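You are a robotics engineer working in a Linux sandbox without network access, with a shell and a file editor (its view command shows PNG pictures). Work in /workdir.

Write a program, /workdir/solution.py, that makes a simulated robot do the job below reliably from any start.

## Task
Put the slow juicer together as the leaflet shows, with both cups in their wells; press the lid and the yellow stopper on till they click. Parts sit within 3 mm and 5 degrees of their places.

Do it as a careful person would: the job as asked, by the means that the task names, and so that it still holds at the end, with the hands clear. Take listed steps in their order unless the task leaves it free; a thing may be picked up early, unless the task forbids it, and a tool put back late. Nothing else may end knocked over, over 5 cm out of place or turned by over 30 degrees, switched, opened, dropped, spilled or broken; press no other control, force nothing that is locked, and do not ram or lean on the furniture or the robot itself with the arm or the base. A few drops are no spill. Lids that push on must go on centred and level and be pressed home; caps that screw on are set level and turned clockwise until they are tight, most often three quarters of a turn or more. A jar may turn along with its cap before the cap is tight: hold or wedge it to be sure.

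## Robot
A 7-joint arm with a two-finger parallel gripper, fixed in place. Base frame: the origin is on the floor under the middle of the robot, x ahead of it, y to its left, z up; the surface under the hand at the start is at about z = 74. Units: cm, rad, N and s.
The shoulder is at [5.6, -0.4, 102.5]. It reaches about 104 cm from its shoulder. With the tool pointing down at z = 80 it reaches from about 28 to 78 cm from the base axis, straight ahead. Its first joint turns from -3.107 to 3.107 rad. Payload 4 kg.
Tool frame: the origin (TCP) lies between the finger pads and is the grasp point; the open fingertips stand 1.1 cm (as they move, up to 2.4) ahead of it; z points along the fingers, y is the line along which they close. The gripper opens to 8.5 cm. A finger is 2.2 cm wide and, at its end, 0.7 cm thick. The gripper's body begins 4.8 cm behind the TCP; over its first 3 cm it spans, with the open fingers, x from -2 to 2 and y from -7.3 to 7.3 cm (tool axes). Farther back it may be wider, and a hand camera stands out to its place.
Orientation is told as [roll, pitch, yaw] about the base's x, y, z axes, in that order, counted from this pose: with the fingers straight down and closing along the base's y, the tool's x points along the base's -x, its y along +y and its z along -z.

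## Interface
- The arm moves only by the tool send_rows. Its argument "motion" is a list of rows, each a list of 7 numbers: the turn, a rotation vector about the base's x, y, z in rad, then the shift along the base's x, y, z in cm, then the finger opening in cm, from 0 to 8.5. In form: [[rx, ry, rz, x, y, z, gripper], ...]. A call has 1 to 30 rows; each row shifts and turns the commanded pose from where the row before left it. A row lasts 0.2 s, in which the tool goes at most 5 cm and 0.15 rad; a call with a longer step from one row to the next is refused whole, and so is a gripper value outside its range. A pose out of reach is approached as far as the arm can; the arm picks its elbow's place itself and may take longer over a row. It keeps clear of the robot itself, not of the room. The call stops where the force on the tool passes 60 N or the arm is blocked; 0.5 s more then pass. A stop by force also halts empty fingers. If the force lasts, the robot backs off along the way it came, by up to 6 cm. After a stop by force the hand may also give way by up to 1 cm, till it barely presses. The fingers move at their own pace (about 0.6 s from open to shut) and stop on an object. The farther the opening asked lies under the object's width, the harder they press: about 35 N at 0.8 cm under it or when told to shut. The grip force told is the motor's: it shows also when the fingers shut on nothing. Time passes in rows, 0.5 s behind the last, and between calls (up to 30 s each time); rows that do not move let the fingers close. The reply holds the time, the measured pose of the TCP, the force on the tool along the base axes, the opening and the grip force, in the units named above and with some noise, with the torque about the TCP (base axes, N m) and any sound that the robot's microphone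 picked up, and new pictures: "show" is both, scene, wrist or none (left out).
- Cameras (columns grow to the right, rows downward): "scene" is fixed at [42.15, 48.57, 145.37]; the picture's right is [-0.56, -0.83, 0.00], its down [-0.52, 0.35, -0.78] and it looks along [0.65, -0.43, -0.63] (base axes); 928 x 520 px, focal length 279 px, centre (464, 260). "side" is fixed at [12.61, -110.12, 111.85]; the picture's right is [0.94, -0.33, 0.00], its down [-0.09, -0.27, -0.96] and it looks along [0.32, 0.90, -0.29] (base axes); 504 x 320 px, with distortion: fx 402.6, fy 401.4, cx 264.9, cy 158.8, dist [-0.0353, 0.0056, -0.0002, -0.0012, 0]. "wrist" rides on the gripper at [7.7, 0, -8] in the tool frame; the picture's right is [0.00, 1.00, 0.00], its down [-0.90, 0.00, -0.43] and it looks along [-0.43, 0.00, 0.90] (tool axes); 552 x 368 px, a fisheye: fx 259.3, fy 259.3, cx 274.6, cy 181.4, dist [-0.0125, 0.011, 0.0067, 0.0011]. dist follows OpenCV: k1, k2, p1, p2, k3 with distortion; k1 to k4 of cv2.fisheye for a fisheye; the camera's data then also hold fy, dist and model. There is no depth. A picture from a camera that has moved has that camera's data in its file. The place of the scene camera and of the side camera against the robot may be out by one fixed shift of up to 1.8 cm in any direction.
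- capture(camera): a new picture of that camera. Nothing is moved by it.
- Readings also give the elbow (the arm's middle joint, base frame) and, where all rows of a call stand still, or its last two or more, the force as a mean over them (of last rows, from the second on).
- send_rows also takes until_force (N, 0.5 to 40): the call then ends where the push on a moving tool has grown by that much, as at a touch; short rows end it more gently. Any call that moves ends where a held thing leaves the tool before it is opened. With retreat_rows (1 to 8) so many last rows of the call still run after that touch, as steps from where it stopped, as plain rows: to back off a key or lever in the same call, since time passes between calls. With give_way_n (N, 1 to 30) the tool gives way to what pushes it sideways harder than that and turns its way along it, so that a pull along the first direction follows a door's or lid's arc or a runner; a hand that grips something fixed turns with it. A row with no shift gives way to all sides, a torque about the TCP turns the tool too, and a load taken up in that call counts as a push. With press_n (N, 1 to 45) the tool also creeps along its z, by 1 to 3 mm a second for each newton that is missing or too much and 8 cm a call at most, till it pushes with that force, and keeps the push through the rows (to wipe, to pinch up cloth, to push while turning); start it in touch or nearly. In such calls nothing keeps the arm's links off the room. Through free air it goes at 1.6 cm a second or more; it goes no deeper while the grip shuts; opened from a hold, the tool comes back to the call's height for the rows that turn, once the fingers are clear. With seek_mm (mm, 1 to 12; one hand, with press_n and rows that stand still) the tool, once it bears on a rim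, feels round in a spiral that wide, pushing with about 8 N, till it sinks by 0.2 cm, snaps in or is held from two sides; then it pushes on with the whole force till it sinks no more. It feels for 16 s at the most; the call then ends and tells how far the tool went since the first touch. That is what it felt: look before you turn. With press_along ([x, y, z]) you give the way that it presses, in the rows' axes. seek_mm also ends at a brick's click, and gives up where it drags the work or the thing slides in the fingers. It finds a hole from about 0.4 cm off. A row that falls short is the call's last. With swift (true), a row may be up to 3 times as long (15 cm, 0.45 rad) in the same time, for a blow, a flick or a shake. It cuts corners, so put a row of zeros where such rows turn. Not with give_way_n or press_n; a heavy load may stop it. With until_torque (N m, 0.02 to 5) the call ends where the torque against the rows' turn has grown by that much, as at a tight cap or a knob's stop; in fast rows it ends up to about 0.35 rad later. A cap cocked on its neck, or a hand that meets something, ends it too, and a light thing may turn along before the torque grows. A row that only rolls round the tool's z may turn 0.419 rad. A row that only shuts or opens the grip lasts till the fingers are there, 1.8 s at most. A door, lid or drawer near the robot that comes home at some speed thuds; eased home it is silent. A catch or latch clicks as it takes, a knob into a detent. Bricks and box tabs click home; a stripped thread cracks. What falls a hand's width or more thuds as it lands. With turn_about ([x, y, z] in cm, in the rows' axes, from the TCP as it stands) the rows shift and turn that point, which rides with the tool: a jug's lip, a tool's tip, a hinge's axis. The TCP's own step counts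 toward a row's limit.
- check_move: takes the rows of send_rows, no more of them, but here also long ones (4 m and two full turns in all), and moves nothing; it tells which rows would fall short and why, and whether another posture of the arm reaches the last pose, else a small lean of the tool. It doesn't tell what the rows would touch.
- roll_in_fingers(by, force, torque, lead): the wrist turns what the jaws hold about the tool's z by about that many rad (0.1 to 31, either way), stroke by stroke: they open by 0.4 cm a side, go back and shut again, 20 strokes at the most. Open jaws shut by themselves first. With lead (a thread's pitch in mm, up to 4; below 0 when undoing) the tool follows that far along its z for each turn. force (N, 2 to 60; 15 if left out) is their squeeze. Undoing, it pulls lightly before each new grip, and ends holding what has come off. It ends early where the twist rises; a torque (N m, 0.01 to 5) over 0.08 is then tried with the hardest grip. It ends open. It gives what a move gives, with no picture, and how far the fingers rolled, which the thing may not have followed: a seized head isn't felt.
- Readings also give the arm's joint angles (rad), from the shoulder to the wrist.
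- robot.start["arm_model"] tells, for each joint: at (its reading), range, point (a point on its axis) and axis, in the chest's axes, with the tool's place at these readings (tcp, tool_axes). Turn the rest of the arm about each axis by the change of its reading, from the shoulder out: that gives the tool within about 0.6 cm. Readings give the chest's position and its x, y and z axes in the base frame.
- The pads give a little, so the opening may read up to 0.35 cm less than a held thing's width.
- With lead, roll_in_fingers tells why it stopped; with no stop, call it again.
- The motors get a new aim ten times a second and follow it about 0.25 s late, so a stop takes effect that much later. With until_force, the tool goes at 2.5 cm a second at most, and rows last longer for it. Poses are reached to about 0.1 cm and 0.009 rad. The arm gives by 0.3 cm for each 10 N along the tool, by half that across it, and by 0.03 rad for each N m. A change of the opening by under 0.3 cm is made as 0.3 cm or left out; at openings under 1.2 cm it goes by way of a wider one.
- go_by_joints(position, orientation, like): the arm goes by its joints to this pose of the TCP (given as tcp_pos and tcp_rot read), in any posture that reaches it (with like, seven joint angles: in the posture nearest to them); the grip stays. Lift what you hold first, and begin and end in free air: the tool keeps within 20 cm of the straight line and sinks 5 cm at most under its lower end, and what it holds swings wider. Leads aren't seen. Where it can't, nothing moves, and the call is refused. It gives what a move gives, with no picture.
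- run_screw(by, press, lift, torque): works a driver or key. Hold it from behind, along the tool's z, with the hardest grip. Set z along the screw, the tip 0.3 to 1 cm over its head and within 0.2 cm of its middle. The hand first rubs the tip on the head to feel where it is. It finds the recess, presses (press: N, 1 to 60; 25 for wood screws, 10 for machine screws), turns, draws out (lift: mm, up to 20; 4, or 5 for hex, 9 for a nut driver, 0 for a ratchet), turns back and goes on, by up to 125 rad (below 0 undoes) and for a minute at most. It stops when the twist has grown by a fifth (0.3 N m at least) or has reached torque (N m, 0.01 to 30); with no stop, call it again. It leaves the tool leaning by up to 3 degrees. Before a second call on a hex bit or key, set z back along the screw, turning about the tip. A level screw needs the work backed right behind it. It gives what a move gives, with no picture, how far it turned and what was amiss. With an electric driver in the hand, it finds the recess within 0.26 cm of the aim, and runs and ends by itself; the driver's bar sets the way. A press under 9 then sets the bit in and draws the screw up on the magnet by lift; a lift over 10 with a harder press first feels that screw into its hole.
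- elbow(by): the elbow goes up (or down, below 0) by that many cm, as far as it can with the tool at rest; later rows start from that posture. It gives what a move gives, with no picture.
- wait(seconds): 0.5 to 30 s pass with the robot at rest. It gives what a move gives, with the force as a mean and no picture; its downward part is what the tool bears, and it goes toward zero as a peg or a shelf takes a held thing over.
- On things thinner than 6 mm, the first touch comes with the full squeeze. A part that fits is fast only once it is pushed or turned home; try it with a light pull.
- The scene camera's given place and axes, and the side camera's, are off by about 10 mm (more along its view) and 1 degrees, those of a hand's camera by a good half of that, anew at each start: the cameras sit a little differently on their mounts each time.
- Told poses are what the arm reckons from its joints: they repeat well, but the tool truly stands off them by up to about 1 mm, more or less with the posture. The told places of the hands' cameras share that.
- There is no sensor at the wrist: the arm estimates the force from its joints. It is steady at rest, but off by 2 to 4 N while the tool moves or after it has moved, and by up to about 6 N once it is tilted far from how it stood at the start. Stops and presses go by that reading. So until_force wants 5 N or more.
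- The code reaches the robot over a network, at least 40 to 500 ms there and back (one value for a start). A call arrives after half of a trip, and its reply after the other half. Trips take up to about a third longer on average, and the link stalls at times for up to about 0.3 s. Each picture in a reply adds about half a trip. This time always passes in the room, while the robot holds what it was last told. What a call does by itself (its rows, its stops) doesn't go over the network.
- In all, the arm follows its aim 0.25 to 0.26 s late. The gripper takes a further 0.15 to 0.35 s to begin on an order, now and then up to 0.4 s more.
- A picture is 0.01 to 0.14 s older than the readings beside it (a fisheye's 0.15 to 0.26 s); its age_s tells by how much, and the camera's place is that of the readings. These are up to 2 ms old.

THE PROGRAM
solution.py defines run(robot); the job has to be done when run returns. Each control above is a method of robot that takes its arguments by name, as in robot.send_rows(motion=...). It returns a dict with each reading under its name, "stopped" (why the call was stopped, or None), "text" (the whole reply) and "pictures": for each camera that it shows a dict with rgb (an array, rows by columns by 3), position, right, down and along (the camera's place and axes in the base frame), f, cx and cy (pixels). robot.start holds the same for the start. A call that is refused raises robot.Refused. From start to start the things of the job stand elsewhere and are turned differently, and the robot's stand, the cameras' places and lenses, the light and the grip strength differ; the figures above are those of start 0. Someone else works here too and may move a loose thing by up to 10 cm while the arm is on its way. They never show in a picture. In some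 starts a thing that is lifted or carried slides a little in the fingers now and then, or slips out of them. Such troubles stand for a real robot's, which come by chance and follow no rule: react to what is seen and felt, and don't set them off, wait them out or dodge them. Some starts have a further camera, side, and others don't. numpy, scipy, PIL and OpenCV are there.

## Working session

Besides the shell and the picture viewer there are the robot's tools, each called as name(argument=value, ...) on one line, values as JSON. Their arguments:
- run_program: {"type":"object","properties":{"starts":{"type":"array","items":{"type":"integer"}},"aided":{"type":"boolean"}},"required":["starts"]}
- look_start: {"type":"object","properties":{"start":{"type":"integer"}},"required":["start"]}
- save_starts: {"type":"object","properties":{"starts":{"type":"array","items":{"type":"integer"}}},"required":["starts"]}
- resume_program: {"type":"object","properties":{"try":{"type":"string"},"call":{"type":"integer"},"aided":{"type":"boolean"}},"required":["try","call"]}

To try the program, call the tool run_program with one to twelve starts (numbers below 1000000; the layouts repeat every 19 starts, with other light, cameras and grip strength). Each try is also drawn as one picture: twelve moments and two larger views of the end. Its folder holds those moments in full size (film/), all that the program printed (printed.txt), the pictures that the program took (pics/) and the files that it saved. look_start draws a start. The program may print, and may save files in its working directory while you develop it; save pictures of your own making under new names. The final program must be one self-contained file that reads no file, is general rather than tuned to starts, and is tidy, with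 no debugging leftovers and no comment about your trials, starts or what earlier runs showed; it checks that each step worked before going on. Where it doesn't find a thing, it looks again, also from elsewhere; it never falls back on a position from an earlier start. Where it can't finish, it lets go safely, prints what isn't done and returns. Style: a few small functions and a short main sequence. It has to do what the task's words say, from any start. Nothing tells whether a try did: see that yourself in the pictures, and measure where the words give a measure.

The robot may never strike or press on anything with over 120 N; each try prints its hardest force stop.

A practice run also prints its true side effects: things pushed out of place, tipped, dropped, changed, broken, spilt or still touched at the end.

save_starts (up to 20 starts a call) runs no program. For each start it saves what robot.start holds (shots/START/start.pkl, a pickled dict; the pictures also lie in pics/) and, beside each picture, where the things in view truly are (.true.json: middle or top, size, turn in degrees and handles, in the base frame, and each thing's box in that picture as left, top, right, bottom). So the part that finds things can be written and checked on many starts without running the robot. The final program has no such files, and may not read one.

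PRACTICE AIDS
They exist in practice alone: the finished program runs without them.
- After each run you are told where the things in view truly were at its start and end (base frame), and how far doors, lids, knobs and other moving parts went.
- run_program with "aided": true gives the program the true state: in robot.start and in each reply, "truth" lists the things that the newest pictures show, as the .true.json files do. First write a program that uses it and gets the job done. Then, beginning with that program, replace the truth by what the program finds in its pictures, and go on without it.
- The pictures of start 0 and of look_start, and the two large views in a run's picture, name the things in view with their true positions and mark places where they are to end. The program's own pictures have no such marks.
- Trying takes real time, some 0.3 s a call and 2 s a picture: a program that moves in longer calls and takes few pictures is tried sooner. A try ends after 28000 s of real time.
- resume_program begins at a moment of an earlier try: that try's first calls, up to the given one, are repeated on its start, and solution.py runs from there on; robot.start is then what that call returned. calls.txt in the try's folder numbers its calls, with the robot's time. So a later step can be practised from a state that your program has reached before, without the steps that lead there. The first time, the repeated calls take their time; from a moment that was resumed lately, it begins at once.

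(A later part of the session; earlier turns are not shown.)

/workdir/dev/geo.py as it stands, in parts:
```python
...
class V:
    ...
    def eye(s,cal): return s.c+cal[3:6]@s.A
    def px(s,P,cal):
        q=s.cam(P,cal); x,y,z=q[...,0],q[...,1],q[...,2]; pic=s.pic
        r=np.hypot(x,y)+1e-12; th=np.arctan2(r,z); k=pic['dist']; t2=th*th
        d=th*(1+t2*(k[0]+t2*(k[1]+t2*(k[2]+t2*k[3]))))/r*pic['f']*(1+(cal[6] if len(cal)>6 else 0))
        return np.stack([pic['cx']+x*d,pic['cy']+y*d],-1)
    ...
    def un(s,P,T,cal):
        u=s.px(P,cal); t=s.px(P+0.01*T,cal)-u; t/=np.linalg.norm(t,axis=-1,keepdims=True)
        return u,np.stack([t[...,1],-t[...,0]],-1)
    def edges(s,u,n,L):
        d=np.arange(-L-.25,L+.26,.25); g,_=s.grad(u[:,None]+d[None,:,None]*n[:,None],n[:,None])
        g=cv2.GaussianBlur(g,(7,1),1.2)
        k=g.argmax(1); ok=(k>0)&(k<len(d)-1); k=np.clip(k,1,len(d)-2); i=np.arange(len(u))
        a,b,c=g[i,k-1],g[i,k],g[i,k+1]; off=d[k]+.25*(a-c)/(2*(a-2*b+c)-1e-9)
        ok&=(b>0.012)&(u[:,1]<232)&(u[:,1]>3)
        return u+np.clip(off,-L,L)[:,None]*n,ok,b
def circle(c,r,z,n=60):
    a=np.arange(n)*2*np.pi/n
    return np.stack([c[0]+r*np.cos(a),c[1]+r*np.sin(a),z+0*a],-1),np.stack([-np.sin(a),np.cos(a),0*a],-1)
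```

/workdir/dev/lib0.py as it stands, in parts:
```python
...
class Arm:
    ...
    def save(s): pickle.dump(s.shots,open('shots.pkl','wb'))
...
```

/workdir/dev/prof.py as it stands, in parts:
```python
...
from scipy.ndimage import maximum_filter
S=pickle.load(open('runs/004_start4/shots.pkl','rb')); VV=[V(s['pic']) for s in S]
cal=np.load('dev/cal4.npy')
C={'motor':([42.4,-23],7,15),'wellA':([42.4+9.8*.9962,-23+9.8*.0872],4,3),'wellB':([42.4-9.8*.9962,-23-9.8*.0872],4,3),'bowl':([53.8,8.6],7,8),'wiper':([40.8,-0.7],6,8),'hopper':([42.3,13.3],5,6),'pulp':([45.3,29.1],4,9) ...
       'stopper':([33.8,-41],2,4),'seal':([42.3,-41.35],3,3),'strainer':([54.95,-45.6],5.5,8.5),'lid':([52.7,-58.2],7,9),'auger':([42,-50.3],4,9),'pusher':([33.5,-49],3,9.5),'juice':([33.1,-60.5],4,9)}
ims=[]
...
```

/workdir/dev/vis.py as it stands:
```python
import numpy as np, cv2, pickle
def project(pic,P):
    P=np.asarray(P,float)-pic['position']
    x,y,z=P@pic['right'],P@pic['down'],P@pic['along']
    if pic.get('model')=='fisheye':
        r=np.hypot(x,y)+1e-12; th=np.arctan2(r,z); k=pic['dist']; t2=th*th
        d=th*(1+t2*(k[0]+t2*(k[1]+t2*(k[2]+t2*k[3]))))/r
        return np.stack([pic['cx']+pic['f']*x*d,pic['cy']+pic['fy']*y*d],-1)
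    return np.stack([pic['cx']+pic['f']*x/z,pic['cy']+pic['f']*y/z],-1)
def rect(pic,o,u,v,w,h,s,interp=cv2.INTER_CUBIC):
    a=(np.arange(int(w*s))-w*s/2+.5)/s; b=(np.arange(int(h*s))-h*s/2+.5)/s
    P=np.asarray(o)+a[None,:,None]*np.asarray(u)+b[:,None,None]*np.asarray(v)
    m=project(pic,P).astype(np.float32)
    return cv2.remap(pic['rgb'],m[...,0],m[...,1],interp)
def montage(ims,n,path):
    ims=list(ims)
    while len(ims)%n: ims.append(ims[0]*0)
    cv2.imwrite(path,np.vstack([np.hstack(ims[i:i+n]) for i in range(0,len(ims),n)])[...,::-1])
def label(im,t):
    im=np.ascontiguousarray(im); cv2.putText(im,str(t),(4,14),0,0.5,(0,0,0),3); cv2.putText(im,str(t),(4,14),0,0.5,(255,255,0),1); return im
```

```bash
cd /workdir; head -75 runs/005_start4/printed.txt | cut -c1-260; python3 -c "
import sys; sys.path.insert(0,'dev')
from vis import *
S=pickle.load(open('runs/005_start4/shots.pkl','rb'))
ims=[]
for s in S[:4]:
    u=project(s['pic'],s['p']+[0,0,8]).astype(int); print(u); im=np.pad(s['pic']['rgb'],((80,80),(80,80),(0,0)))
    ims.append(cv2.resize(((im[u[1]:u[1]+160,u[0]:u[0]+160]/255)**0.6*255).astype(np.uint8),None,fx=3.45,fy=3.45,interpolation=cv2.INTER_CUBIC))
a=np.hstack(ims)
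W=[label(((s['pic']['rgb']/255)**0.6*255).astype(np.uint8),s['tag']) for s in S[4:]]
cv2.imwrite('/tmp/a.png',np.vstack([a,np.hstack(W[:4]),np.hstack(W[4:])])[...,::-1])
"
```

```text
gbj 8.6 [44.99, -0.0, 105.01] [0.002, -0.003, 3.138] [-0.08, 0.211, -0.098, 1.609, 0.023, 1.326, -0.024] [-1.0, -1.2, -1.3] 8.51 0.0 None
t: 8.6
tcp_pos: [44.99, -0.0, 105.01]
tcp_rot: [0.002, -0.003, 3.138]
contact_force: [-1.0, -1.2, -1.3]
wrist_torque: [0.18, -0.34, -0.08]
gripper_width: 8.51
gripper_force: 0.0
joint angles: [-0.08, 0.211, -0.098, 1.609, 0.023, 1.326, -0.024]
elbow: [14.69, -1.18, 143.61]
chest position: [-0.02, 0.02, 102.49]
chest axes: [[1.0, 0.0, 0.0], [0.0, 1.0, 0.0], [0.0, 0.0, 1.0]]
[0, 0, 0, 0, 0, 0] 9.5 [44.99, -0.0, 104.99] [0.002, -0.003, 3.138] [-0.08, 0.211, -0.096, 1.609, 0.023, 1.326, -0.024] [-0.8, -1.6, -1.4] 8.51 0.0 None
[0, 0, 0, 0, 0, 0] 10.3 [44.99, -0.0, 105.0] [0.002, -0.003, 3.138] [-0.08, 0.211, -0.096, 1.609, 0.023, 1.326, -0.024] [-0.9, -1.4, -1.4] 8.51 0.0 None
[0, 0, 0, 0.05, 0, 0] 11.2 [44.99, -0.0, 105.0] [0.002, -0.003, 3.138] [-0.08, 0.211, -0.096, 1.609, 0.023, 1.326, -0.024] [-1.0, -1.5, -1.5] 8.51 0.0 None
[0, 0, 0, 0.05, 0, 0] 12.0 [45.11, 0.01, 104.97] [0.002, -0.005, 3.138] [-0.079, 0.213, -0.098, 1.606, 0.023, 1.328, -0.026] [-3.2, -1.4, -0.8] 8.51 0.1 None
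[0, 0, 0, 0.05, 0, 0] 12.9 [45.08, -0.01, 105.0] [0.002, -0.003, 3.138] [-0.079, 0.213, -0.096, 1.606, 0.023, 1.328, -0.026] [-3.0, -1.4, -0.5] 8.51 0.1 None
[0, 0, 0, -0.05, 0, 0] 13.7 [45.08, -0.01, 105.0] [0.002, -0.003, 3.138] [-0.079, 0.213, -0.096, 1.606, 0.023, 1.328, -0.026] [-3.0, -1.3, -0.6] 8.51 0.1 None
[0, 0, 0, -0.05, 0, 0] 14.5 [45.08, -0.01, 105.0] [0.002, -0.003, 3.138] [-0.079, 0.213, -0.096, 1.606, 0.023, 1.328, -0.026] [-2.8, -1.2, -0.6] 8.51 0.0 None
[0, 0, 0, 0, 0.1, 0] 15.4 [45.05, 0.16, 105.01] [0.002, -0.003, 3.138] [-0.077, 0.211, -0.098, 1.607, 0.023, 1.326, -0.03] [-1.5, -1.7, -1.0] 8.51 0.2 None
[0, 0, 0, 0, 0.1, 0] 16.2 [45.1, 0.22, 105.0] [0.002, -0.004, 3.136] [-0.075, 0.213, -0.098, 1.606, 0.024, 1.328, -0.031] [-1.0, -0.9, -1.3] 8.51 0.0 None
[0, 0, 0, 0, -0.1, 0] 17.1 [45.05, 0.12, 105.02] [0.002, -0.003, 3.138] [-0.077, 0.211, -0.098, 1.607, 0.023, 1.328, -0.03] [-0.4, -0.4, -0.7] 8.51 0.0 None
[0, 0, 0, 0, -0.1, 0] 17.9 [45.06, -0.02, 105.03] [0.002, -0.003, 3.138] [-0.079, 0.213, -0.096, 1.606, 0.023, 1.328, -0.024] [0.0, -0.3, -0.6] 8.51 0.1 None
[0, 0, 0, 0, 0, -0.1] 18.7 [45.09, 0.0, 104.9] [0.002, -0.003, 3.138] [-0.079, 0.213, -0.096, 1.609, 0.023, 1.325, -0.026] [-0.4, -0.2, -0.7] 8.51 0.0 None
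[0, 0, 0, 0, 0, -0.1] 19.6 [45.11, 0.0, 104.79] [0.002, -0.003, 3.138] [-0.079, 0.213, -0.096, 1.611, 0.023, 1.321, -0.026] [-0.6, 0.5, 0.4] 8.51 0.0 None
[0, 0, 0, 0, 0, 0.1] 20.4 [45.08, -0.0, 104.9] [0.002, -0.003, 3.138] [-0.079, 0.213, -0.096, 1.609, 0.023, 1.325, -0.024] [-0.8, 0.2, 0.1] 8.51 0.1 None
[0, 0, 0, 0, 0, 0.1] 21.2 [45.08, -0.01, 105.02] [0.002, -0.003, 3.138] [-0.079, 0.213, -0.096, 1.606, 0.023, 1.328, -0.024] [-1.2, -0.2, -1.2] 8.51 0.1 None
[0, 0, 0, 0, 0, -4] 22.1 [45.09, 0.01, 100.94] [0.002, -0.005, 3.138] [-0.077, 0.243, -0.096, 1.702, 0.026, 1.204, -0.03] [-1.0, 0.4, -0.7] 8.51 0.0 None
[0, 0, 0, 0, 0, 0] 22.9 [45.07, -0.01, 100.98] [0.002, -0.003, 3.138] [-0.077, 0.241, -0.096, 1.703, 0.026, 1.203, -0.03] [-1.3, 0.0, -1.0] 8.51 0.0 None
[0, 0, 0, 4, 0, 0] 23.8 [49.05, 0.05, 100.97] [0.002, -0.007, 3.138] [-0.066, 0.332, -0.091, 1.576, 0.033, 1.241, -0.035] [0.1, 0.7, -2.3] 8.51 0.0 None
[0, 0, 0, 0, 0, 0] 24.6 [49.0, 0.04, 100.98] [0.002, -0.004, 3.138] [-0.066, 0.33, -0.091, 1.581, 0.033, 1.237, -0.035] [0.3, 0.1, -2.0] 8.51 0.0 None
[0, 0, 0, 0, 4, 0] 25.4 [49.05, 4.03, 101.03] [0.002, -0.003, -3.138] [0.01, 0.335, -0.112, 1.571, 0.04, 1.241, -0.126] [-0.3, -0.4, -0.4] 8.51 0.0 None
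[0, 0, 0, 0, 0, 0] 26.3 [49.05, 3.99, 101.03] [-0.002, -0.004, -3.14] [0.007, 0.335, -0.112, 1.573, 0.037, 1.239, -0.124] [-0.1, -0.7, -0.4] 8.51 0.0 None
[0, 0, 0, -4, 0, 0] 27.1 [45.08, 4.02, 100.99] [-0.002, 0.0, -3.14] [0.005, 0.244, -0.117, 1.7, 0.03, 1.199, -0.127] [-0.9, -1.5, -1.1] 8.51 0.0 None
[0, 0, 0, 0, 0, 0] 27.9 [45.12, 4.03, 100.97] [-0.002, -0.003, -3.14] [0.005, 0.248, -0.117, 1.695, 0.03, 1.203, -0.127] [-0.4, -1.6, -1.8] 8.51 0.1 None
[0, 0, 0, 0, 0, -4] 28.8 [45.04, 3.99, 96.97] [0.0, -0.005, -3.14] [0.009, 0.288, -0.115, 1.78, 0.035, 1.08, -0.134] [-0.9, 1.1, 0.1] 8.51 0.0 None
[0, 0, 0, 0, 0, 0] 29.6 [45.03, 4.0, 96.99] [-0.002, -0.003, -3.14] [0.007, 0.286, -0.115, 1.782, 0.035, 1.079, -0.133] [-1.0, 0.9, 0.3] 8.51 0.0 None
[0.005, 0, 0, 0, 0, 0] 30.4 [45.03, 4.0, 96.99] [-0.002, -0.003, -3.14] [0.007, 0.286, -0.115, 1.782, 0.035, 1.079, -0.133] [-0.8, 1.0, 0.3] 8.51 0.0 None
[0.005, 0, 0, 0, 0, 0] 31.3 [45.03, 3.99, 96.98] [-0.009, 0.001, -3.14] [0.0, 0.283, -0.117, 1.787, 0.028, 1.072, -0.124] [0.3, 1.6, -1.0] 8.51 0.1 None
[-0.01, 0, 0, 0, 0, 0] 32.1 [45.02, 4.0, 96.99] [0.0, -0.003, -3.14] [0.009, 0.286, -0.115, 1.782, 0.035, 1.079, -0.134] [1.5, 1.4, -0.9] 8.51 0.1 None
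{'stopped': None, 'text': 'would fall short: row 1 (row 1: joint 4 at its end (1 is at the shoulder); short by 12.2 cm and 0.0 rad; no clear posture reaches the last pose from here)', 'would fall short': 'row 1 (row 1: joint 4 at its end (1 is at the shoulder)
q 38.7 [50.04, -10.18, 100.0] [-0.005, 0.0, 1.574] [-0.024, 0.379, 0.297, 1.548, -0.115, 1.227, -1.229] [-1.4, -1.3, 0.6] 8.51 0.0 None
q 42.1 [56.07, -15.88, 95.02] [0.006, -0.501, 0.6] [-0.346, 0.482, 0.335, 1.709, -0.794, 0.963, -1.442] [-1.6, 2.2, -2.7] 8.51 0.0 None
8.5 43.7 [56.03, -15.99, 95.03] [0.006, -0.501, 0.6] [-0.347, 0.482, 0.335, 1.709, -0.794, 0.965, -1.44] [-1.3, 2.7, -1.4] 8.51 0.1 None
8.5 44.8 [56.03, -15.98, 95.03] [0.006, -0.501, 0.6] [-0.347, 0.482, 0.335, 1.709, -0.794, 0.965, -1.44] [-1.4, 2.7, -1.5] 8.51 0.0 None
7 46.3 [56.03, -15.98, 95.03] [0.006, -0.501, 0.6] [-0.347, 0.482, 0.335, 1.709, -0.794, 0.965, -1.44] [-1.4, 2.4, -1.5] 7.05 0.0 None
7 47.5 [56.03, -15.98, 95.03] [0.006, -0.501, 0.6] [-0.347, 0.482, 0.335, 1.709, -0.794, 0.965, -1.44] [-1.4, 2.7, -1.4] 7.05 0.1 None
5.7 49.1 [56.03, -15.98, 95.03] [0.006, -0.501, 0.6] [-0.347, 0.482, 0.335, 1.709, -0.794, 0.965, -1.44] [-1.3, 2.7, -1.2] 5.72 0.0 None
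5.7 50.2 [56.03, -15.98, 95.03] [0.006, -0.501, 0.6] [-0.347, 0.482, 0.335, 1.709, -0.794, 0.965, -1.44] [-1.3, 2.8, -1.4] 5.72 0.0 None
4.3 51.5 [56.03, -15.98, 95.03] [0.006, -0.501, 0.6] [-0.347, 0.482, 0.335, 1.709, -0.794, 0.965, -1.44] [-1.4, 2.6, -1.6] 4.31 0.0 None
4.3 52.6 [56.03, -15.98, 95.03] [0.006, -0.501, 0.6] [-0.347, 0.482, 0.335, 1.709, -0.794, 0.965, -1.44] [-1.2, 2.8, -1.2] 4.31 0.0 None
3.0 54.1 [56.03, -15.98, 95.03] [0.006, -0.501, 0.6] [-0.347, 0.482, 0.335, 1.709, -0.794, 0.965, -1.44] [-1.3, 2.5, -1.5] 3.04 0.0 None
3.0 55.2 [56.03, -15.98, 95.03] [0.006, -0.501, 0.6] [-0.347, 0.482, 0.335, 1.709, -0.794, 0.965, -1.44] [-1.3, 2.8, -1.4] 3.04 0.1 None
2.0 56.7 [56.03, -15.98, 95.03] [0.006, -0.501, 0.6] [-0.347, 0.482, 0.335, 1.709, -0.794, 0.965, -1.44] [-1.4, 2.6, -1.2] 2.03 0.1 None
2.0 57.8 [56.03, -15.98, 95.03] [0.006, -0.501, 0.6] [-0.347, 0.482, 0.335, 1.709, -0.794, 0.965, -1.44] [-1.3, 2.8, -1.4] 2.03 0.0 None
1.0 59.1 [56.03, -15.98, 95.03] [0.006, -0.501, 0.6] [-0.347, 0.482, 0.335, 1.709, -0.794, 0.965, -1.44] [-1.3, 2.6, -1.3] 1.04 0.2 None
1.0 60.2 [56.03, -15.98, 95.03] [0.006, -0.501, 0.6] [-0.347, 0.482, 0.335, 1.709, -0.794, 0.965, -1.44] [-1.4, 2.6, -1.4] 1.04 0.1 None
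0 61.7 [56.03, -15.98, 95.03] [0.006, -0.501, 0.6] [-0.347, 0.482, 0.335, 1.709, -0.794, 0.965, -1.44] [-1.4, 2.8, -1.3] 0.0 27.4 None
0 62.8 [56.03, -15.98, 95.03] [0.006, -0.501, 0.6] [-0.347, 0.482, 0.335, 1.709, -0.794, 0.965, -1.44] [-1.3, 2.7, -1.4] 0.0 26.9 None
q 67.5 [49.93, -10.08, 99.98] [-0.004, -0.002, -3.14] [-0.267, 0.38, -0.052, 1.536, 0.017, 1.227, 0.215] [1.5, -1.1, -0.6] 3.0 0.1 None
q 70.5 [55.01, -10.0, 77.97] [0.004, -0.002, 1.564] [-0.016, 0.785, 0.304, 1.656, -0.316, 0.752, -1.108] [-1.7, -0.8, -0.2] 3.0 0.0 None
STOP stopped in row 1: the force on the tool changed by as much as was asked; the commanded pose now lies on the row's line, as far along as the tool got
touch 72.2 [54.97, -10.0, 76.35] [0.002, -0.002, 1.568] [-0.023, 0.813, 0.291, 1.667, -0.326, 0.714, -1.096] [-0.5, 1.8, 1.3] 3.0 0.1 stopped in row 1: the force on the tool changed by as much as was asked; the commanded pose now lies on the row's line, as far
t: 72.2
tcp_pos: [54.97, -10.0, 76.35]
tcp_rot: [0.002, -0.002, 1.568]
contact_force: [-0.5, 1.8, 1.3]
wrist_torque: [-0.16, -0.13, 0.13]
gripper_width: 3.0
gripper_force: 0.1
joint angles: [-0.023, 0.813, 0.291, 1.667, -0.326, 0.714, -1.096]
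elbow: [36.7, -1.3, 131.3]
joints allow a turn about the tool's z of: [2.618, -5.236]
chest position: [-0.02, 0.02, 102.49]
chest axes: [[1.0, 0.0, 0.0], [0.0, 1.0, 0.0], [0.0, 0.0, 1.0]]
[203  49]
[577  84]
[204  49]
[578  84]
```

View /tmp/a.png

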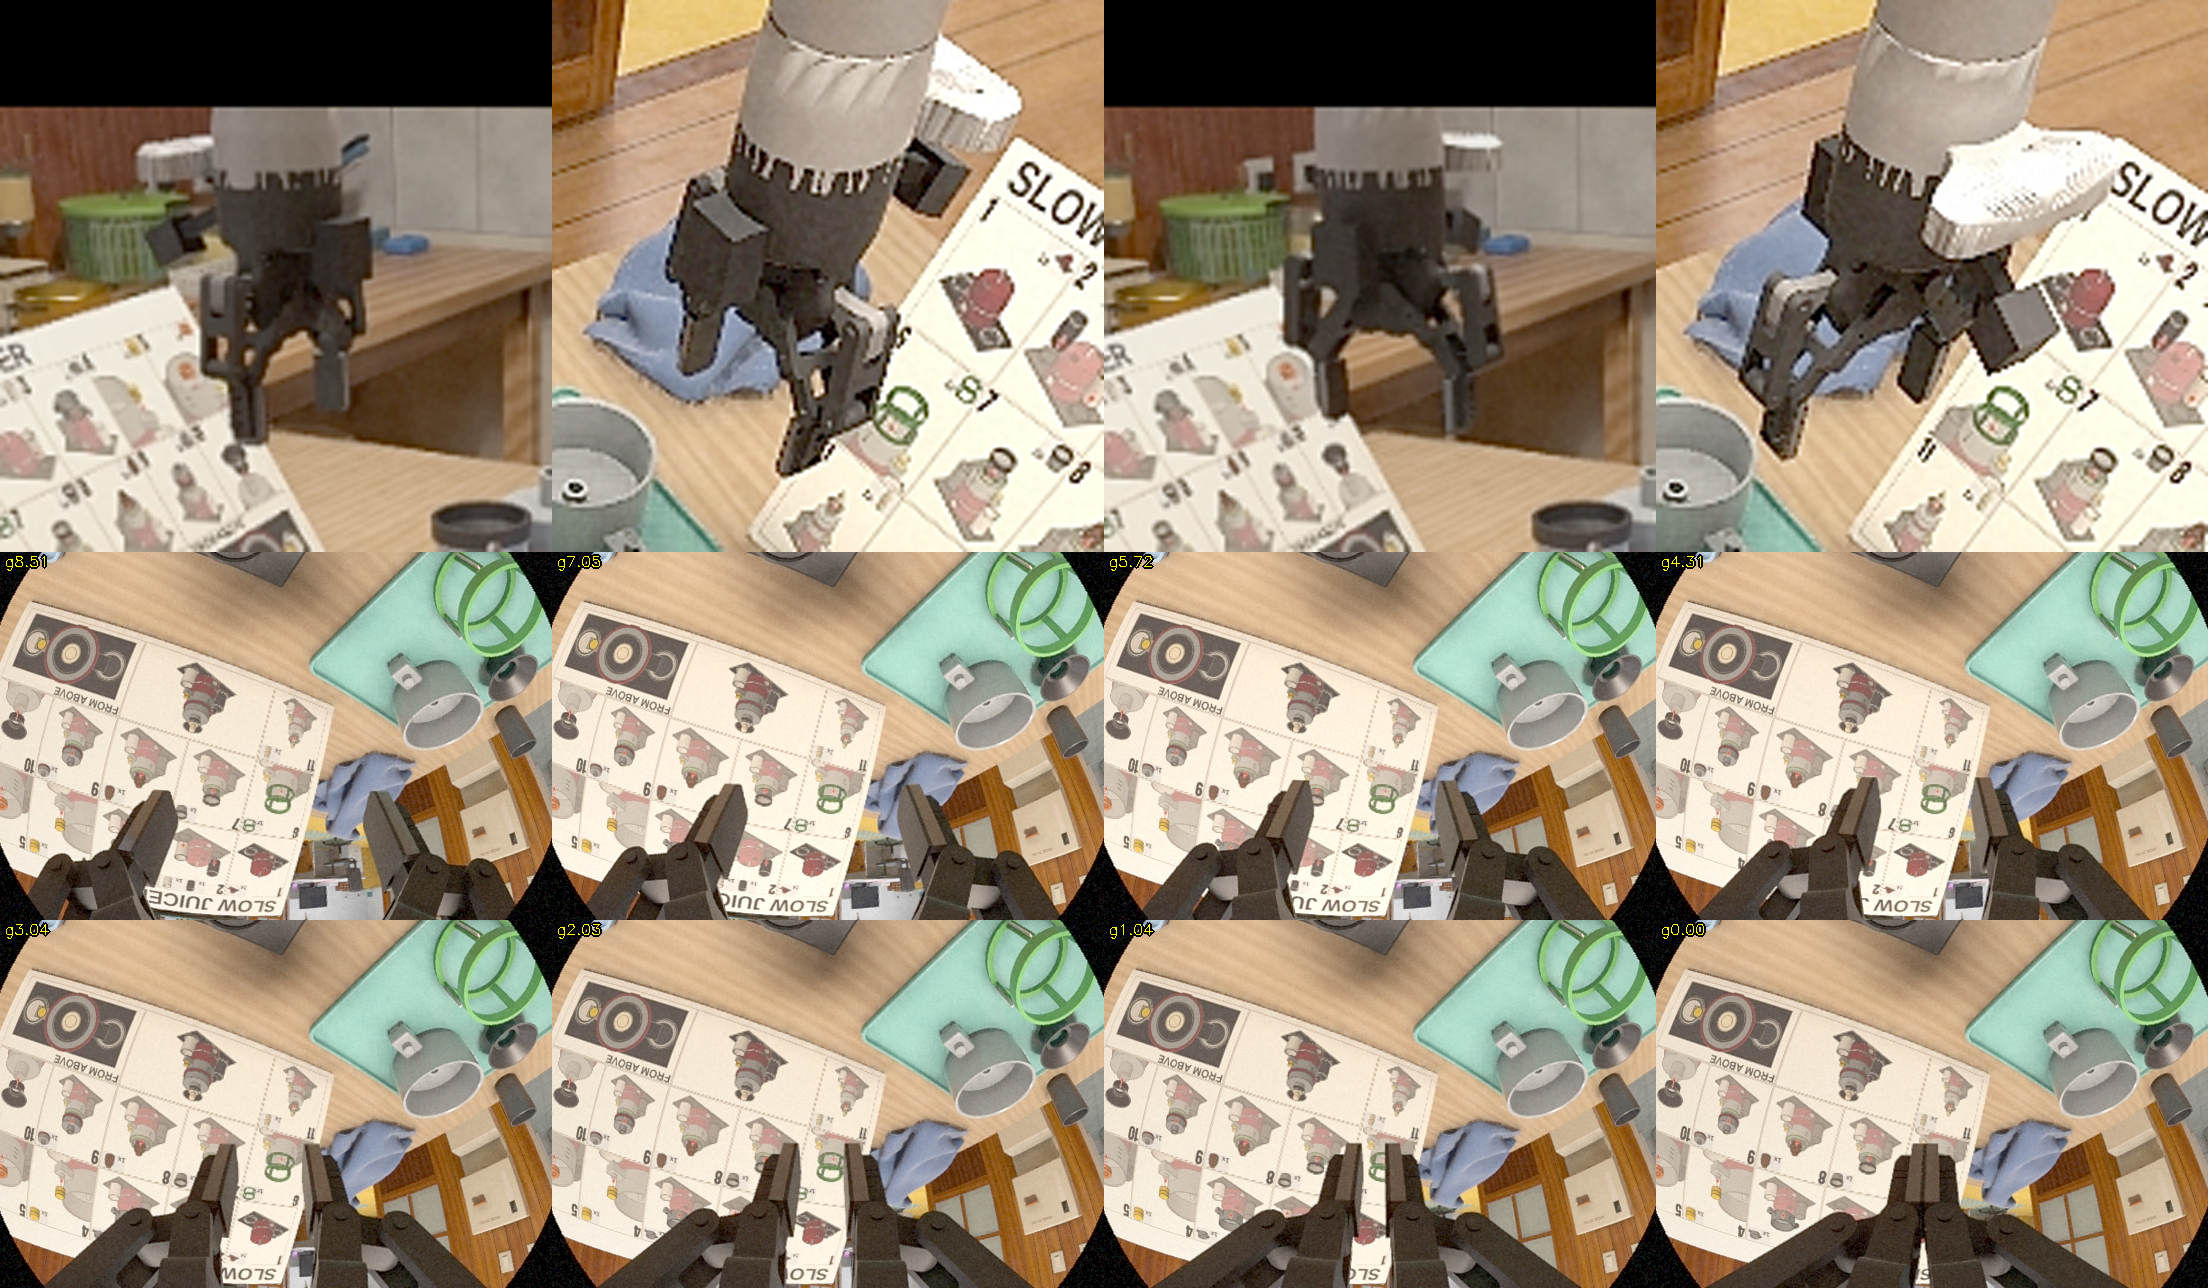

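```bash
cd /workdir; cat > dev/fit2.py <<'E'
import sys; sys.path.insert(0,'dev')
from geo import *; from vis import *
S=pickle.load(open('runs/004_start4/shots.pkl','rb')); VV=[V(s['pic']) for s in S]
def seg(a,b,n=None):
    a,b=np.array(a,float),np.array(b,float); t=np.linspace(.12,.88,n or 8)[:,None]
    return a+(b-a)*t,np.tile((b-a)/np.linalg.norm(b-a),(len(t),1))
def rec(x0,x1,y0,y1,z,n=None): return [seg([x0,y0,z],[x1,y0,z],n),seg([x1,y0,z],[x1,y1,z],n),seg([x1,y1,z],[x0,y1,z],n),seg([x0,y1,z],[x0,y0,z],n)]
p=dict(c0=-.0045,c1=.0126,c2=-.01,c3=.394,c4=-.12,c5=1.1,
 mx=42.4,my=-23,ma=np.radians(-175),mr=5.28,mz=83.85,px=13.,py=6.,pz=74.35,lz=84.3,ly=4.,lw=.45,lW=1.02,wx=9.8,wr=2.95,wz=75.1,sr=.33,sz=87.8,
 bx=53.8,by=8.8,ba=np.radians(-90),bR=5.8,br=5.45,bz=80.35,hr=.47,hR=.8,hz=76.6,sx=9.3,sy=1.2,sZ=77.,qx=-9.,qy=1.5,qz=77.5,nx=7.8,nr=.55,nz=77.8,fr=5.45,fz=75.6,
 hx=42.3,hy=13.3,hoR=4.35,hoz=77.95,hi=1.65,hi2=2.23,hiz=76.15, cx=45.3,cy=29.1,cR=2.85,cr=2.55,cz=81.95, lx=52.7,lyy=-58.2,lr=1.65,lR=2.15,lzz=82.15,lB=5.73,lBz=79.03,
 stx=54.95,sty=-45.6,stR=4.48,stz=81.2, ox=42.3,oy=-41.35,oR=1.85,orr=1.03,oz=75.42, wix=40.8,wiy=-.7,wiR=4.95,wir=4.58,wiz=80.15)
def models(p):
    g=type('o',(),p); M={}
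    def put(L,x,y,a):
        P,T=map(np.vstack,zip(*L)); R=Rot.from_rotvec([0,0,a]); return R.apply(P)+[x,y,0],R.apply(T)
    O=[0,0]
    M['motor']=put([circle(O,g.mr,g.mz),circle(O,g.sr,g.sz,12),*rec(-g.lw,g.lw,g.ly-g.lw,g.ly+g.lw,g.lz,4),*rec(-g.lW,g.lW,-g.ly-g.lw,-g.ly+g.lw,g.lz,4)],g.mx,g.my,g.ma)
    M['base']=put([*rec(-g.px,g.px,-g.py,g.py,g.pz,30),circle([g.wx,0],g.wr,g.wz),circle([-g.wx,0],g.wr,g.wz)],g.mx,g.my,g.ma)
    M['bowl']=put([circle(O,g.bR,g.bz),circle(O,g.br,g.bz),circle(O,g.hr,g.hz,16),circle(O,g.hR,g.hz,16)],g.bx,g.by,g.ba)
    M['spout']=put([circle(O,g.fr,g.fz),circle([g.nx,0],g.nr,g.nz,16),*rec(6.2,g.sx,-g.sy,g.sy,g.sZ)[:3],*[rec(g.qx,-6.2,-g.qy,g.qy,g.qz)[k] for k in (0,2,3)]],g.bx,g.by,g.ba)
    M['hopper']=put([circle(O,g.hoR,g.hoz),circle(O,g.hi,g.hiz),circle(O,g.hi2,g.hiz)],g.hx,g.hy,0)
    M['pulp']=put([circle(O,g.cR,g.cz),circle(O,g.cr,g.cz)],g.cx,g.cy,0)
    M['lid']=put([circle(O,g.lR,g.lzz),circle(O,g.lr,g.lzz),circle(O,g.lB,g.lBz)],g.lx,g.lyy,0)
    M['strainer']=put([circle(O,g.stR,g.stz)],g.stx,g.sty,0)
    M['seal']=put([circle(O,g.oR,g.oz),circle(O,g.orr,g.oz)],g.ox,g.oy,0)
    M['wiper']=put([circle(O,g.wiR,g.wiz),circle(O,g.wir,g.wiz)],g.wix,g.wiy,0)
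    return M
def vis(n,P,e,p):
    Q=P[:,None]+(e-P)[:,None]*np.linspace(.02,1,80)[None,:,None]
    if n=='base': return ~((np.hypot(Q[...,0]-p['mx'],Q[...,1]-p['my'])<6.1)&(Q[...,2]<84)).any(1)
    if n=='spout':
        r=np.hypot(Q[...,0]-p['bx'],Q[...,1]-p['by']); return ~((r<6.1)&(r>5.42)&(Q[...,2]<80.6)).any(1)
    return np.ones(len(P),bool)
K=list(p); x=np.array([p[k] for k in K]); x0=x.copy()
use=lambda t:{'motor':['motor','base'],'wellA':['motor','base'],'wellB':['motor','base'],'bowl':['bowl','spout']}.get(t,[t])
for L in (2.5,2,2,1.5,1.5):
    p=dict(zip(K,x)); M=models(p); obs=[]
    for i,s in enumerate(S):
        for n in use(s['tag']):
            if n not in M: continue
            u,nn=VV[i].un(*M[n],x[:6]); e,ok,b=VV[i].edges(u,nn,L); ok&=vis(n,M[n][0],VV[i].eye(x[:6]),p); obs.append((i,n,ok,e[ok],nn[ok]))
    def f(x):
        M=models(dict(zip(K,x))); return np.concatenate([((VV[i].px(M[n][0][ok],x[:6])-e)*nn).sum(1) for i,n,ok,e,nn in obs]+[(x-x0)*.3])
    r=least_squares(f,x,loss='cauchy',f_scale=0.5,max_nfev=8); x=r.x; print(np.median(abs(r.fun)),len(r.fun))
print({k:round(float(v),3) for k,v in zip(K,x)}); print(np.degrees([p['ma'],p['ba']]))
np.save('dev/cal4.npy',x[:6])
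E
python3 dev/fit2.py; sed -i 's/\[53.8,8.6\],7,8/[53.8,8.8],7,8/' dev/prof.py; python3 dev/prof.py | cut -c1-250
```

```text
0.37383769500843833 6016
0.23770131566267394 5832
0.21710094267988622 5868
0.20211257591099008 6118
0.20384996256332866 6149
{'c0': -0.004, 'c1': 0.012, 'c2': -0.003, 'c3': 0.389, 'c4': -0.13, 'c5': 0.82, 'mx': 42.375, 'my': -23.017, 'ma': -3.046, 'mr': 5.301, 'mz': 83.99, 'px': 13.227, 'py': 6.225, 'pz': 74.527, 'lz': 84.646, 'ly': 3.996, 'lw': 0.458, 'lW': 1.072, 'wx': 9.706, 'wr': 3.017, 'wz': 75.007, 'sr': 0.302, 'sz': 87.914, 'bx': 53.81, 'by': 8.829, 'ba': -1.561, 'bR': 5.906, 'br': 5.47, 'bz': 80.354, 'hr': 1.72, 'hR': 0.581, 'hz': 76.592, 'sx': 8.824, 'sy': 1.247, 'sZ': 76.757, 'qx': -8.723, 'qy': 1.579, 'qz': 77.815, 'nx': 7.977, 'nr': 0.597, 'nz': 77.812, 'fr': 5.501, 'fz': 75.681, 'hx': 42.308, 'hy': 13.322, 'hoR': 4.392, 'hoz': 77.985, 'hi': 1.677, 'hi2': 2.256, 'hiz': 76.169, 'cx': 45.301, 'cy': 29.102, 'cR': 2.885, 'cr': 2.574, 'cz': 82.009, 'lx': 52.716, 'lyy': -58.181, 'lr': 1.667, 'lR': 2.203, 'lzz': 82.205, 'lB': 5.798, 'lBz': 79.1, 'stx': 54.979, 'sty': -45.565, 'stR': 4.537, 'stz': 81.289, 'ox': 42.314, 'oy': -41.317, 'oR': 1.891, 'orr': 1.024, 'oz': 75.413, 'wix': 40.815, 'wiy': -0.682, 'wiR': 5.048, 'wir': 4.643, 'wiz': 80.188}
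[-174.54406635  -89.46945191]
motor (5.30,83.98|243) (5.55,83.68|194) (0.30,87.93|191) (0.48,84.00|139) (0.53,87.55|120) (5.95,79.55|118) (5.98,75.08|113) (6.10,79.05|109) (5.98,80.28|100) (6.10,76.43|85) (6.18,76.88|84) (6.18,77.23|84) (6.33,77.90|79) (4.20,85.53|79)
wellA (2.70,74.73|227) (3.13,74.00|226) (3.05,74.83|225) (2.83,75.28|222) (1.25,77.00|81) (3.70,76.68|55) (3.88,76.30|52)
wellB (2.85,74.70|310) (3.00,75.18|297) (2.63,75.20|292) (2.68,75.70|275) (2.18,76.48|104) (3.75,76.43|87)
bowl (0.58,76.60|413) (5.48,80.25|269) (5.90,80.40|234) (1.00,76.63|173) (1.00,75.78|172) (0.60,75.50|156) (0.68,75.00|154) (5.48,75.75|146) (0.55,74.53|131) (5.93,75.20|123) (4.85,76.60|116) (6.00,78.90|107) (5.80,74.50|106) (5.00,75.25|98)
wiper (4.65,80.18|301) (4.55,74.58|255) (4.65,75.08|246) (5.05,80.20|246) (4.68,79.00|238) (4.40,75.40|210) (4.93,74.00|208) (5.18,79.75|203) (5.38,75.08|182) (4.28,80.55|175) (4.38,76.35|145) (3.85,75.70|138) (3.63,76.50|136) (4.10,76.70|134)
hopper (4.38,78.03|280) (2.25,76.20|236) (1.68,76.15|230) (4.08,78.00|209) (1.83,75.10|160) (2.48,74.20|134) (2.13,77.18|132) (1.38,75.38|116) (1.20,74.98|113) (4.85,75.35|94) (1.60,77.20|93) (3.08,73.80|86) (3.45,79.08|86) (1.23,77.03|83)
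pulp (2.88,82.00|301) (2.58,82.03|300) (2.48,74.05|142) (1.98,83.00|92) (3.50,77.90|81) (1.00,82.80|70) (3.30,79.30|69) (1.68,79.23|65) (1.50,79.40|63) (3.23,76.78|63) (3.88,77.20|63) (1.18,79.08|62) (0.33,80.10|62) (2.83,79.15|62)
stopper (1.10,76.35|279) (1.18,74.55|197) (0.40,73.73|61) (0.48,75.08|58) (0.30,74.65|56) (1.55,77.30|45)
seal (1.88,75.45|298) (1.05,75.35|295) (0.95,74.73|229) (1.28,73.90|143) (1.43,76.20|129) (1.00,76.83|127) (0.48,76.38|87) (0.53,75.60|82) (0.43,74.18|78) (2.40,75.90|67) (2.33,76.50|61)
strainer (4.55,81.28|341) (3.00,74.28|207) (3.23,74.63|182) (4.05,79.60|179) (4.05,81.30|173) (2.98,75.23|160) (4.40,79.15|158) (2.25,76.35|105) (1.88,76.93|96) (3.30,82.50|96) (5.10,78.28|80) (1.60,76.78|75) (0.53,78.53|73) (1.65,82.50|73)
lid (1.68,82.20|338) (2.20,82.20|206) (5.80,79.08|201) (6.40,75.78|180) (6.43,74.65|169) (6.23,78.50|138) (6.68,78.03|131) (0.60,80.38|126) (5.88,75.98|125) (2.25,79.20|123) (6.13,77.83|116) (0.80,80.68|111) (5.90,77.98|103) (3.08,81.10|86)
auger (1.55,81.68|261) (2.73,79.10|179) (1.98,81.08|147) (2.88,76.53|125) (2.73,74.60|124) (2.88,76.93|124) (2.88,75.40|110) (0.65,82.80|100) (2.80,80.08|93) (2.65,80.30|92) (3.38,77.30|77) (3.38,79.43|76) (1.20,81.43|72) (2.05,82.03|69)
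pusher (1.28,82.40|169) (2.10,79.18|155) (1.33,79.68|103) (1.58,74.73|89) (0.50,83.35|75) (1.35,80.73|74) (1.95,80.20|71) (2.35,75.30|70) (1.30,81.48|68) (2.25,76.95|63) (2.23,77.63|60) (1.28,73.65|60) (1.50,78.60|57) (0.95,83.50|55)
juice (2.58,82.40|259) (2.90,82.43|221) (2.63,74.35|107) (3.73,81.15|79) (2.88,80.78|77) (2.85,80.05|77) (2.85,78.98|72) (2.30,74.98|69) (2.83,77.60|62) (1.45,79.88|61) (1.68,81.73|60) (2.58,80.43|60) (0.98,78.90|60) (1.65,79.80|57)
```

```bash
cd /workdir; cat > dev/lib1.py <<'E'
import numpy as np, pickle, json
from scipy.spatial.transform import Rotation as Rot
R0=np.diag([-1.,1,-1])
def rz(a): return Rot.from_rotvec([0,0,a]).as_matrix()
def ry(a): return Rot.from_rotvec([0,a,0]).as_matrix()
def rx(a): return Rot.from_rotvec([a,0,0]).as_matrix()
def ahead(w): return -3.27+np.sqrt(5.715**2-(w/2-.55)**2)
def wrap(a): return (a+np.pi)%(2*np.pi)-np.pi
def az(p): return np.arctan2(p[1],p[0]-6)
UP=np.array([0,0,1.])
class Arm:
    def __init__(s,robot):
        s.r=robot; s.g=8.5; s.shots=[]; s.note(robot.start); s.cp,s.cR=s.p,s.R
    def note(s,o):
        s.o=o; s.p=np.array(o['tcp_pos'],float); s.R=Rot.from_euler('xyz',o['tcp_rot']).as_matrix()@R0
        return o
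    def pr(s,t):
        o=s.o; extra=[l for l in o['text'].split('\n') if not l.startswith(('t:','tcp','contact','wrist_t','gripper','joint','elbow','chest'))]
        print('%-14s'%t,o['t'],o['tcp_pos'],o['tcp_rot'],'F',o['contact_force'],o['wrist_torque'],'w',o['gripper_width'],o['gripper_force'],np.round(o['joint angles'],2),extra)
    def path(s,poses,**kw):
        rows=[]; p0,R0_=s.cp,s.cR; step=kw.pop('step',4.)
        for p,R in poses:
            rv=Rot.from_matrix(R@R0_.T).as_rotvec(); d=p-p0
            n=max(1,int(np.ceil(max(np.linalg.norm(d)/step,np.linalg.norm(rv)/0.14))))
            rows+=[[*map(float,rv/n),*map(float,d/n),float(s.g)]]*n; p0,R0_=p,R
        s.cp,s.cR=p0,R0_
        while rows:
            o=s.note(s.r.send_rows(motion=rows[:30],**kw)); rows=rows[30:]
            if o['stopped']: s.cp,s.cR=s.p,s.R; break
        return o
    def move(s,p=None,R=None,g=None,**kw):
        if g is not None: s.g=g
        return s.path([(s.cp if p is None else np.array(p,float),s.cR if R is None else R)],**kw)
    def fine(s):
        p,R=s.cp,s.cR
        for _ in range(3):
            if np.linalg.norm(s.p-p)<.05 and Rot.from_matrix(R@s.R.T).magnitude()<.005: break
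            s.cp,s.cR=s.p,s.R; s.move(p,R)
    def travel(s,p,R,z):
        def split(p,R):
            yaw=np.arctan2(-R[1,0],-R[0,0]); return wrap(yaw-az(p)+np.pi),Rot.from_matrix(rz(-yaw)@R@R0.T).as_rotvec()
        p=np.array(p,float); a,b=s.cp,p; (ya,ta),(yb,tb)=split(a,s.cR),split(b,R)
        poses=[(np.r_[a[:2],max(z,a[2])],s.cR)]
        n=int(max(abs(yb-ya+az(b)-az(a))/.13,np.linalg.norm(b-a)/3.5,2))+1
        for t in np.linspace(0,1,n+1)[1:]:
            A=az(a)+(az(b)-az(a))*t; r=np.hypot(a[0]-6,a[1])*(1-t)+np.hypot(b[0]-6,b[1])*t
            poses.append((np.array([6+r*np.cos(A),r*np.sin(A),max(z,a[2])*(1-t)+max(z,b[2])*t]),rz(ya+(yb-ya)*t+A-np.pi)@Rot.from_rotvec(ta+(tb-ta)*t).as_matrix()@R0))
        poses.append((p,R)); return s.path(poses)
    def snap(s,tag,cam='wrist'):
        o=s.note(s.r.capture(camera=cam)); p=o['pictures'][cam]
        s.shots.append(dict(tag=tag,pic=p,p=s.p.copy(),R=s.R.copy(),w=o['gripper_width'],truth=o.get('truth'),q=s.o['joint angles']))
        pickle.dump(s.shots,open('shots.pkl','wb'))
        return p
E
cat dev/lib1.py > solution.py; cat >> solution.py <<'E'
def run(robot):
    a=Arm(robot)
    a.note(robot.go_by_joints(position=[45,0,105],orientation=[0,0,np.pi],like=[0,0.3,0,1.5,0,1.3,0])); a.cp,a.cR=np.array([45,0,105.]),rz(np.pi)@R0
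    M=np.array([42.375,-23.017,74]); ma=np.radians(-174.54); X=rz(ma)[:,0]
    def job(n,c,tip,w,opn,yaw,dst,yaw2,tilt=np.eye(3),hover=2,z=96,press=0):
        "c base centre; tip: fingertip midpoint in the frame turned by yaw"
        c=np.array(c,float); dst=np.array(dst,float); G=tilt@R0; off=np.array(tip)-G[:,2]*ahead(w)
        R=rz(yaw)@G; p=c+rz(yaw)@off; a.g=opn
        a.travel(p-R[:,2]*5,R,z); a.fine(); a.snap(n+' pre'); a.move(p,until_force=8); a.fine(); a.pr(n+' at')
        a.move(g=0); a.pr('shut'); a.snap(n+' shut'); a.move(a.cp+UP*3); a.pr('lift'); a.snap(n+' lift')
        R=rz(yaw2)@G; p=dst+rz(yaw2)@off
        a.travel(p+UP*hover,R,max(z,p[2]+hover)); a.fine(); a.pr('hover'); a.snap(n+' hover')
        a.move(p-UP*.6,until_force=6,step=.3); a.pr('down'); print('   dz',a.p-p); a.snap(n+' down')
        if press:
            a.move(a.cp-UP*1.5,until_force=press,step=.1); a.pr('press'); print('   dz',a.p-p)
        a.move(g=opn); a.move(a.cp-R[:,2]*5); a.pr('off'); a.snap(n+' off')
    o=lambda c:az(c)+np.pi
    job('pulp',[45.3,29.1,74],[0,0,5.5],5.7,8,o([45.3,29.1]),M-9.7*X+UP*.5,ma)
    job('juice',[33.12,-60.49,74.4],[0,0,5.5],5.7,8,o([33.1,-60.5]),M+9.7*X+UP*.5,ma+np.pi-.0)
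    B=M+UP*10
    job('bowl',[53.81,8.83,74.4],[0,5.7,3.5],.4,3,np.radians(-89.47-90),B,ma-np.pi/2,hover=5)
    job('stopper',[33.8,-41,74.4],[0,0,.5],2.3,4,o([33.8,-41])+.5,B+7.98*X+UP*2.5,ma,z=100,press=30)
    job('seal',[42.31,-41.32,74.4],[0,0,.2],3.8,4.8,o([42.3,-41.3]),B+UP*1.3,o(M),hover=3.5,z=100)
    job('wiper',[40.815,-.68,74.4],[0,4.85,4.9],.4,2,np.pi+.6,B+UP*1.3,o(M),hover=6,z=101)
    job('strainer',[54.98,-45.565,74.4],[0,4.3,6.],.5,2,o([55,-45.6])+.6,B+UP*1.3,o(M),hover=7,z=102)
    job('auger',[42,-50.3,74.4],[0,0,6.],3.1,5,o([42,-50.3]),B+UP*2.3,o(M),hover=7,z=103)
    job('lid',[52.716,-58.18,74.4],[0,0,5.3],4.4,6.5,o([52.7,-58.2]),B+UP*5,o(M),tilt=ry(.3),hover=5.5,z=104,press=38)
    job('hopper',[42.31,13.32,74.4],[0,3.05,2.35],.3,2,np.pi,B+UP*11.3,o(M),tilt=rx(-.77),hover=3,z=105)
    job('pusher',[33.5,-49,74.4],[0,0,6.2],2.7,4.5,o([33.5,-49])+.7,B+UP*8.6,o(M),hover=7.5,z=110)
    a.move(a.cp+UP*3)
E
```

```text
(no output)
```

run_program(starts=[4], aided=true)

```text
start 4: the program crashed; ended at 15 s after 6 calls; force stops 0; side effects: none; picture: runs/006_start4/film.png
truly, at the start (base frame, cm): juicer motor middle [42.4, -23.0, 80.9], turned -175.0 degrees; juice cup middle [33.1, -60.5, 78.4], turned -92.0 degrees; pulp cup middle [45.3, 29.1, 78.0], turned -119.0 degrees; juicer bowl middle [53.8, 8.6, 77.4], turned -90.0 degrees; seal ring middle [42.3, -41.4, 74.9], turned -92.0 degrees; wiper frame middle [40.8, -0.7, 77.3], turned -90.0 degrees; strainer middle [54.9, -45.6, 77.8], turned 81.0 degrees; auger middle [42.0, -50.3, 78.1], turned -92.0 degrees; hopper middle [42.3, 13.3, 76.2], turned -90.0 degrees; pusher middle [33.5, -49.0, 78.5], turned -92.0 degrees; juicer lid middle [52.7, -58.2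, 78.3], turned -92.0 degrees; spout stopper middle [33.8, -41.0, 75.4], turned -92.0 degrees; teal draining tray middle [44.8, 6.3, 74.6], turned -90.0 degrees; juicer leaflet middle [75.9, -20.4, 87.3], turned -85.0 degrees
truly, at the end (base frame, cm): juicer motor middle [42.4, -23.0, 80.9], turned -175.0 degrees; juice cup middle [33.1, -60.5, 78.4], turned -92.0 degrees; pulp cup middle [45.3, 29.1, 78.0], turned -119.0 degrees; juicer bowl middle [53.8, 8.6, 77.4], turned -90.0 degrees; seal ring middle [42.3, -41.4, 74.9], turned -92.0 degrees; wiper frame middle [40.8, -0.7, 77.3], turned -90.0 degrees; strainer middle [54.9, -45.6, 77.8], turned 81.0 degrees; auger middle [42.0, -50.3, 78.1], turned -92.0 degrees; hopper middle [42.3, 13.3, 76.2], turned -90.0 degrees; pusher middle [33.5, -49.0, 78.5], turned -92.0 degrees; juicer lid middle [52.7, -58.2, 78.3], turned -92.0 degrees; spout stopper middle [33.8, -41.0, 75.4], turned -92.0 degrees; teal draining tray middle [44.8, 6.3, 74.6], turned -90.0 degrees; upper tier middle [62.6, 24.7, 56.2], turned -90.0 degrees; blue shorts middle [81.1, 22.8, 77.3], its own corners (two of the hem, then the upper outer ends) [[82.1, 27.4, 74.1], [69.2, 26.5, 74.1], [69.3, 16.0, 74.6], [84.1, 13.5, 74.2]], the middle of its top edge [73.5, 20.8, 74.1], 18% lying open
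Traceback (most recent call last):
  File "solution.py", line 71, in run
    job('pulp',[45.3,29.1,74],[0,0,5.5],5.7,8,o([45.3,29.1]),M-9.7*X+UP*.5,ma)
    ~~~^^^^^^^^^^^^^^^^^^^^^^^^^^^^^^^^^^^^^^^^^^^^^^^^^^^^^^^^^^^^^^^^^^^^^^^
  File "solution.py", line 62, in job
    a.travel(p-R[:,2]*5,R,z); a.fine(); a.snap(n+' pre'); a.move(p,until_force=8); a.fine(); a.pr(n+' at')
                                        ~~~~~~^^^^^^^^^^
  File "solution.py", line 50, in snap
    o=s.note(s.r.capture(camera=cam)); p=o['pictures'][cam]
  File "solution.py", line 15, in note
    s.o=o; s.p=np.array(o['tcp_pos'],float); s.R=Rot.from_euler('xyz',o['tcp_rot']).as_matrix()@R0
                        ~^^^^^^^^^^^
KeyError: 'tcp_pos'
```

```bash
cd /workdir; sed -i "s/o=s.note(s.r.capture(camera=cam)); p=/o=s.r.capture(camera=cam); p=/; s/w=o\['gripper_width'\],truth/w=s.o['gripper_width'],truth/" solution.py dev/lib1.py
```

```text
(no output)
```

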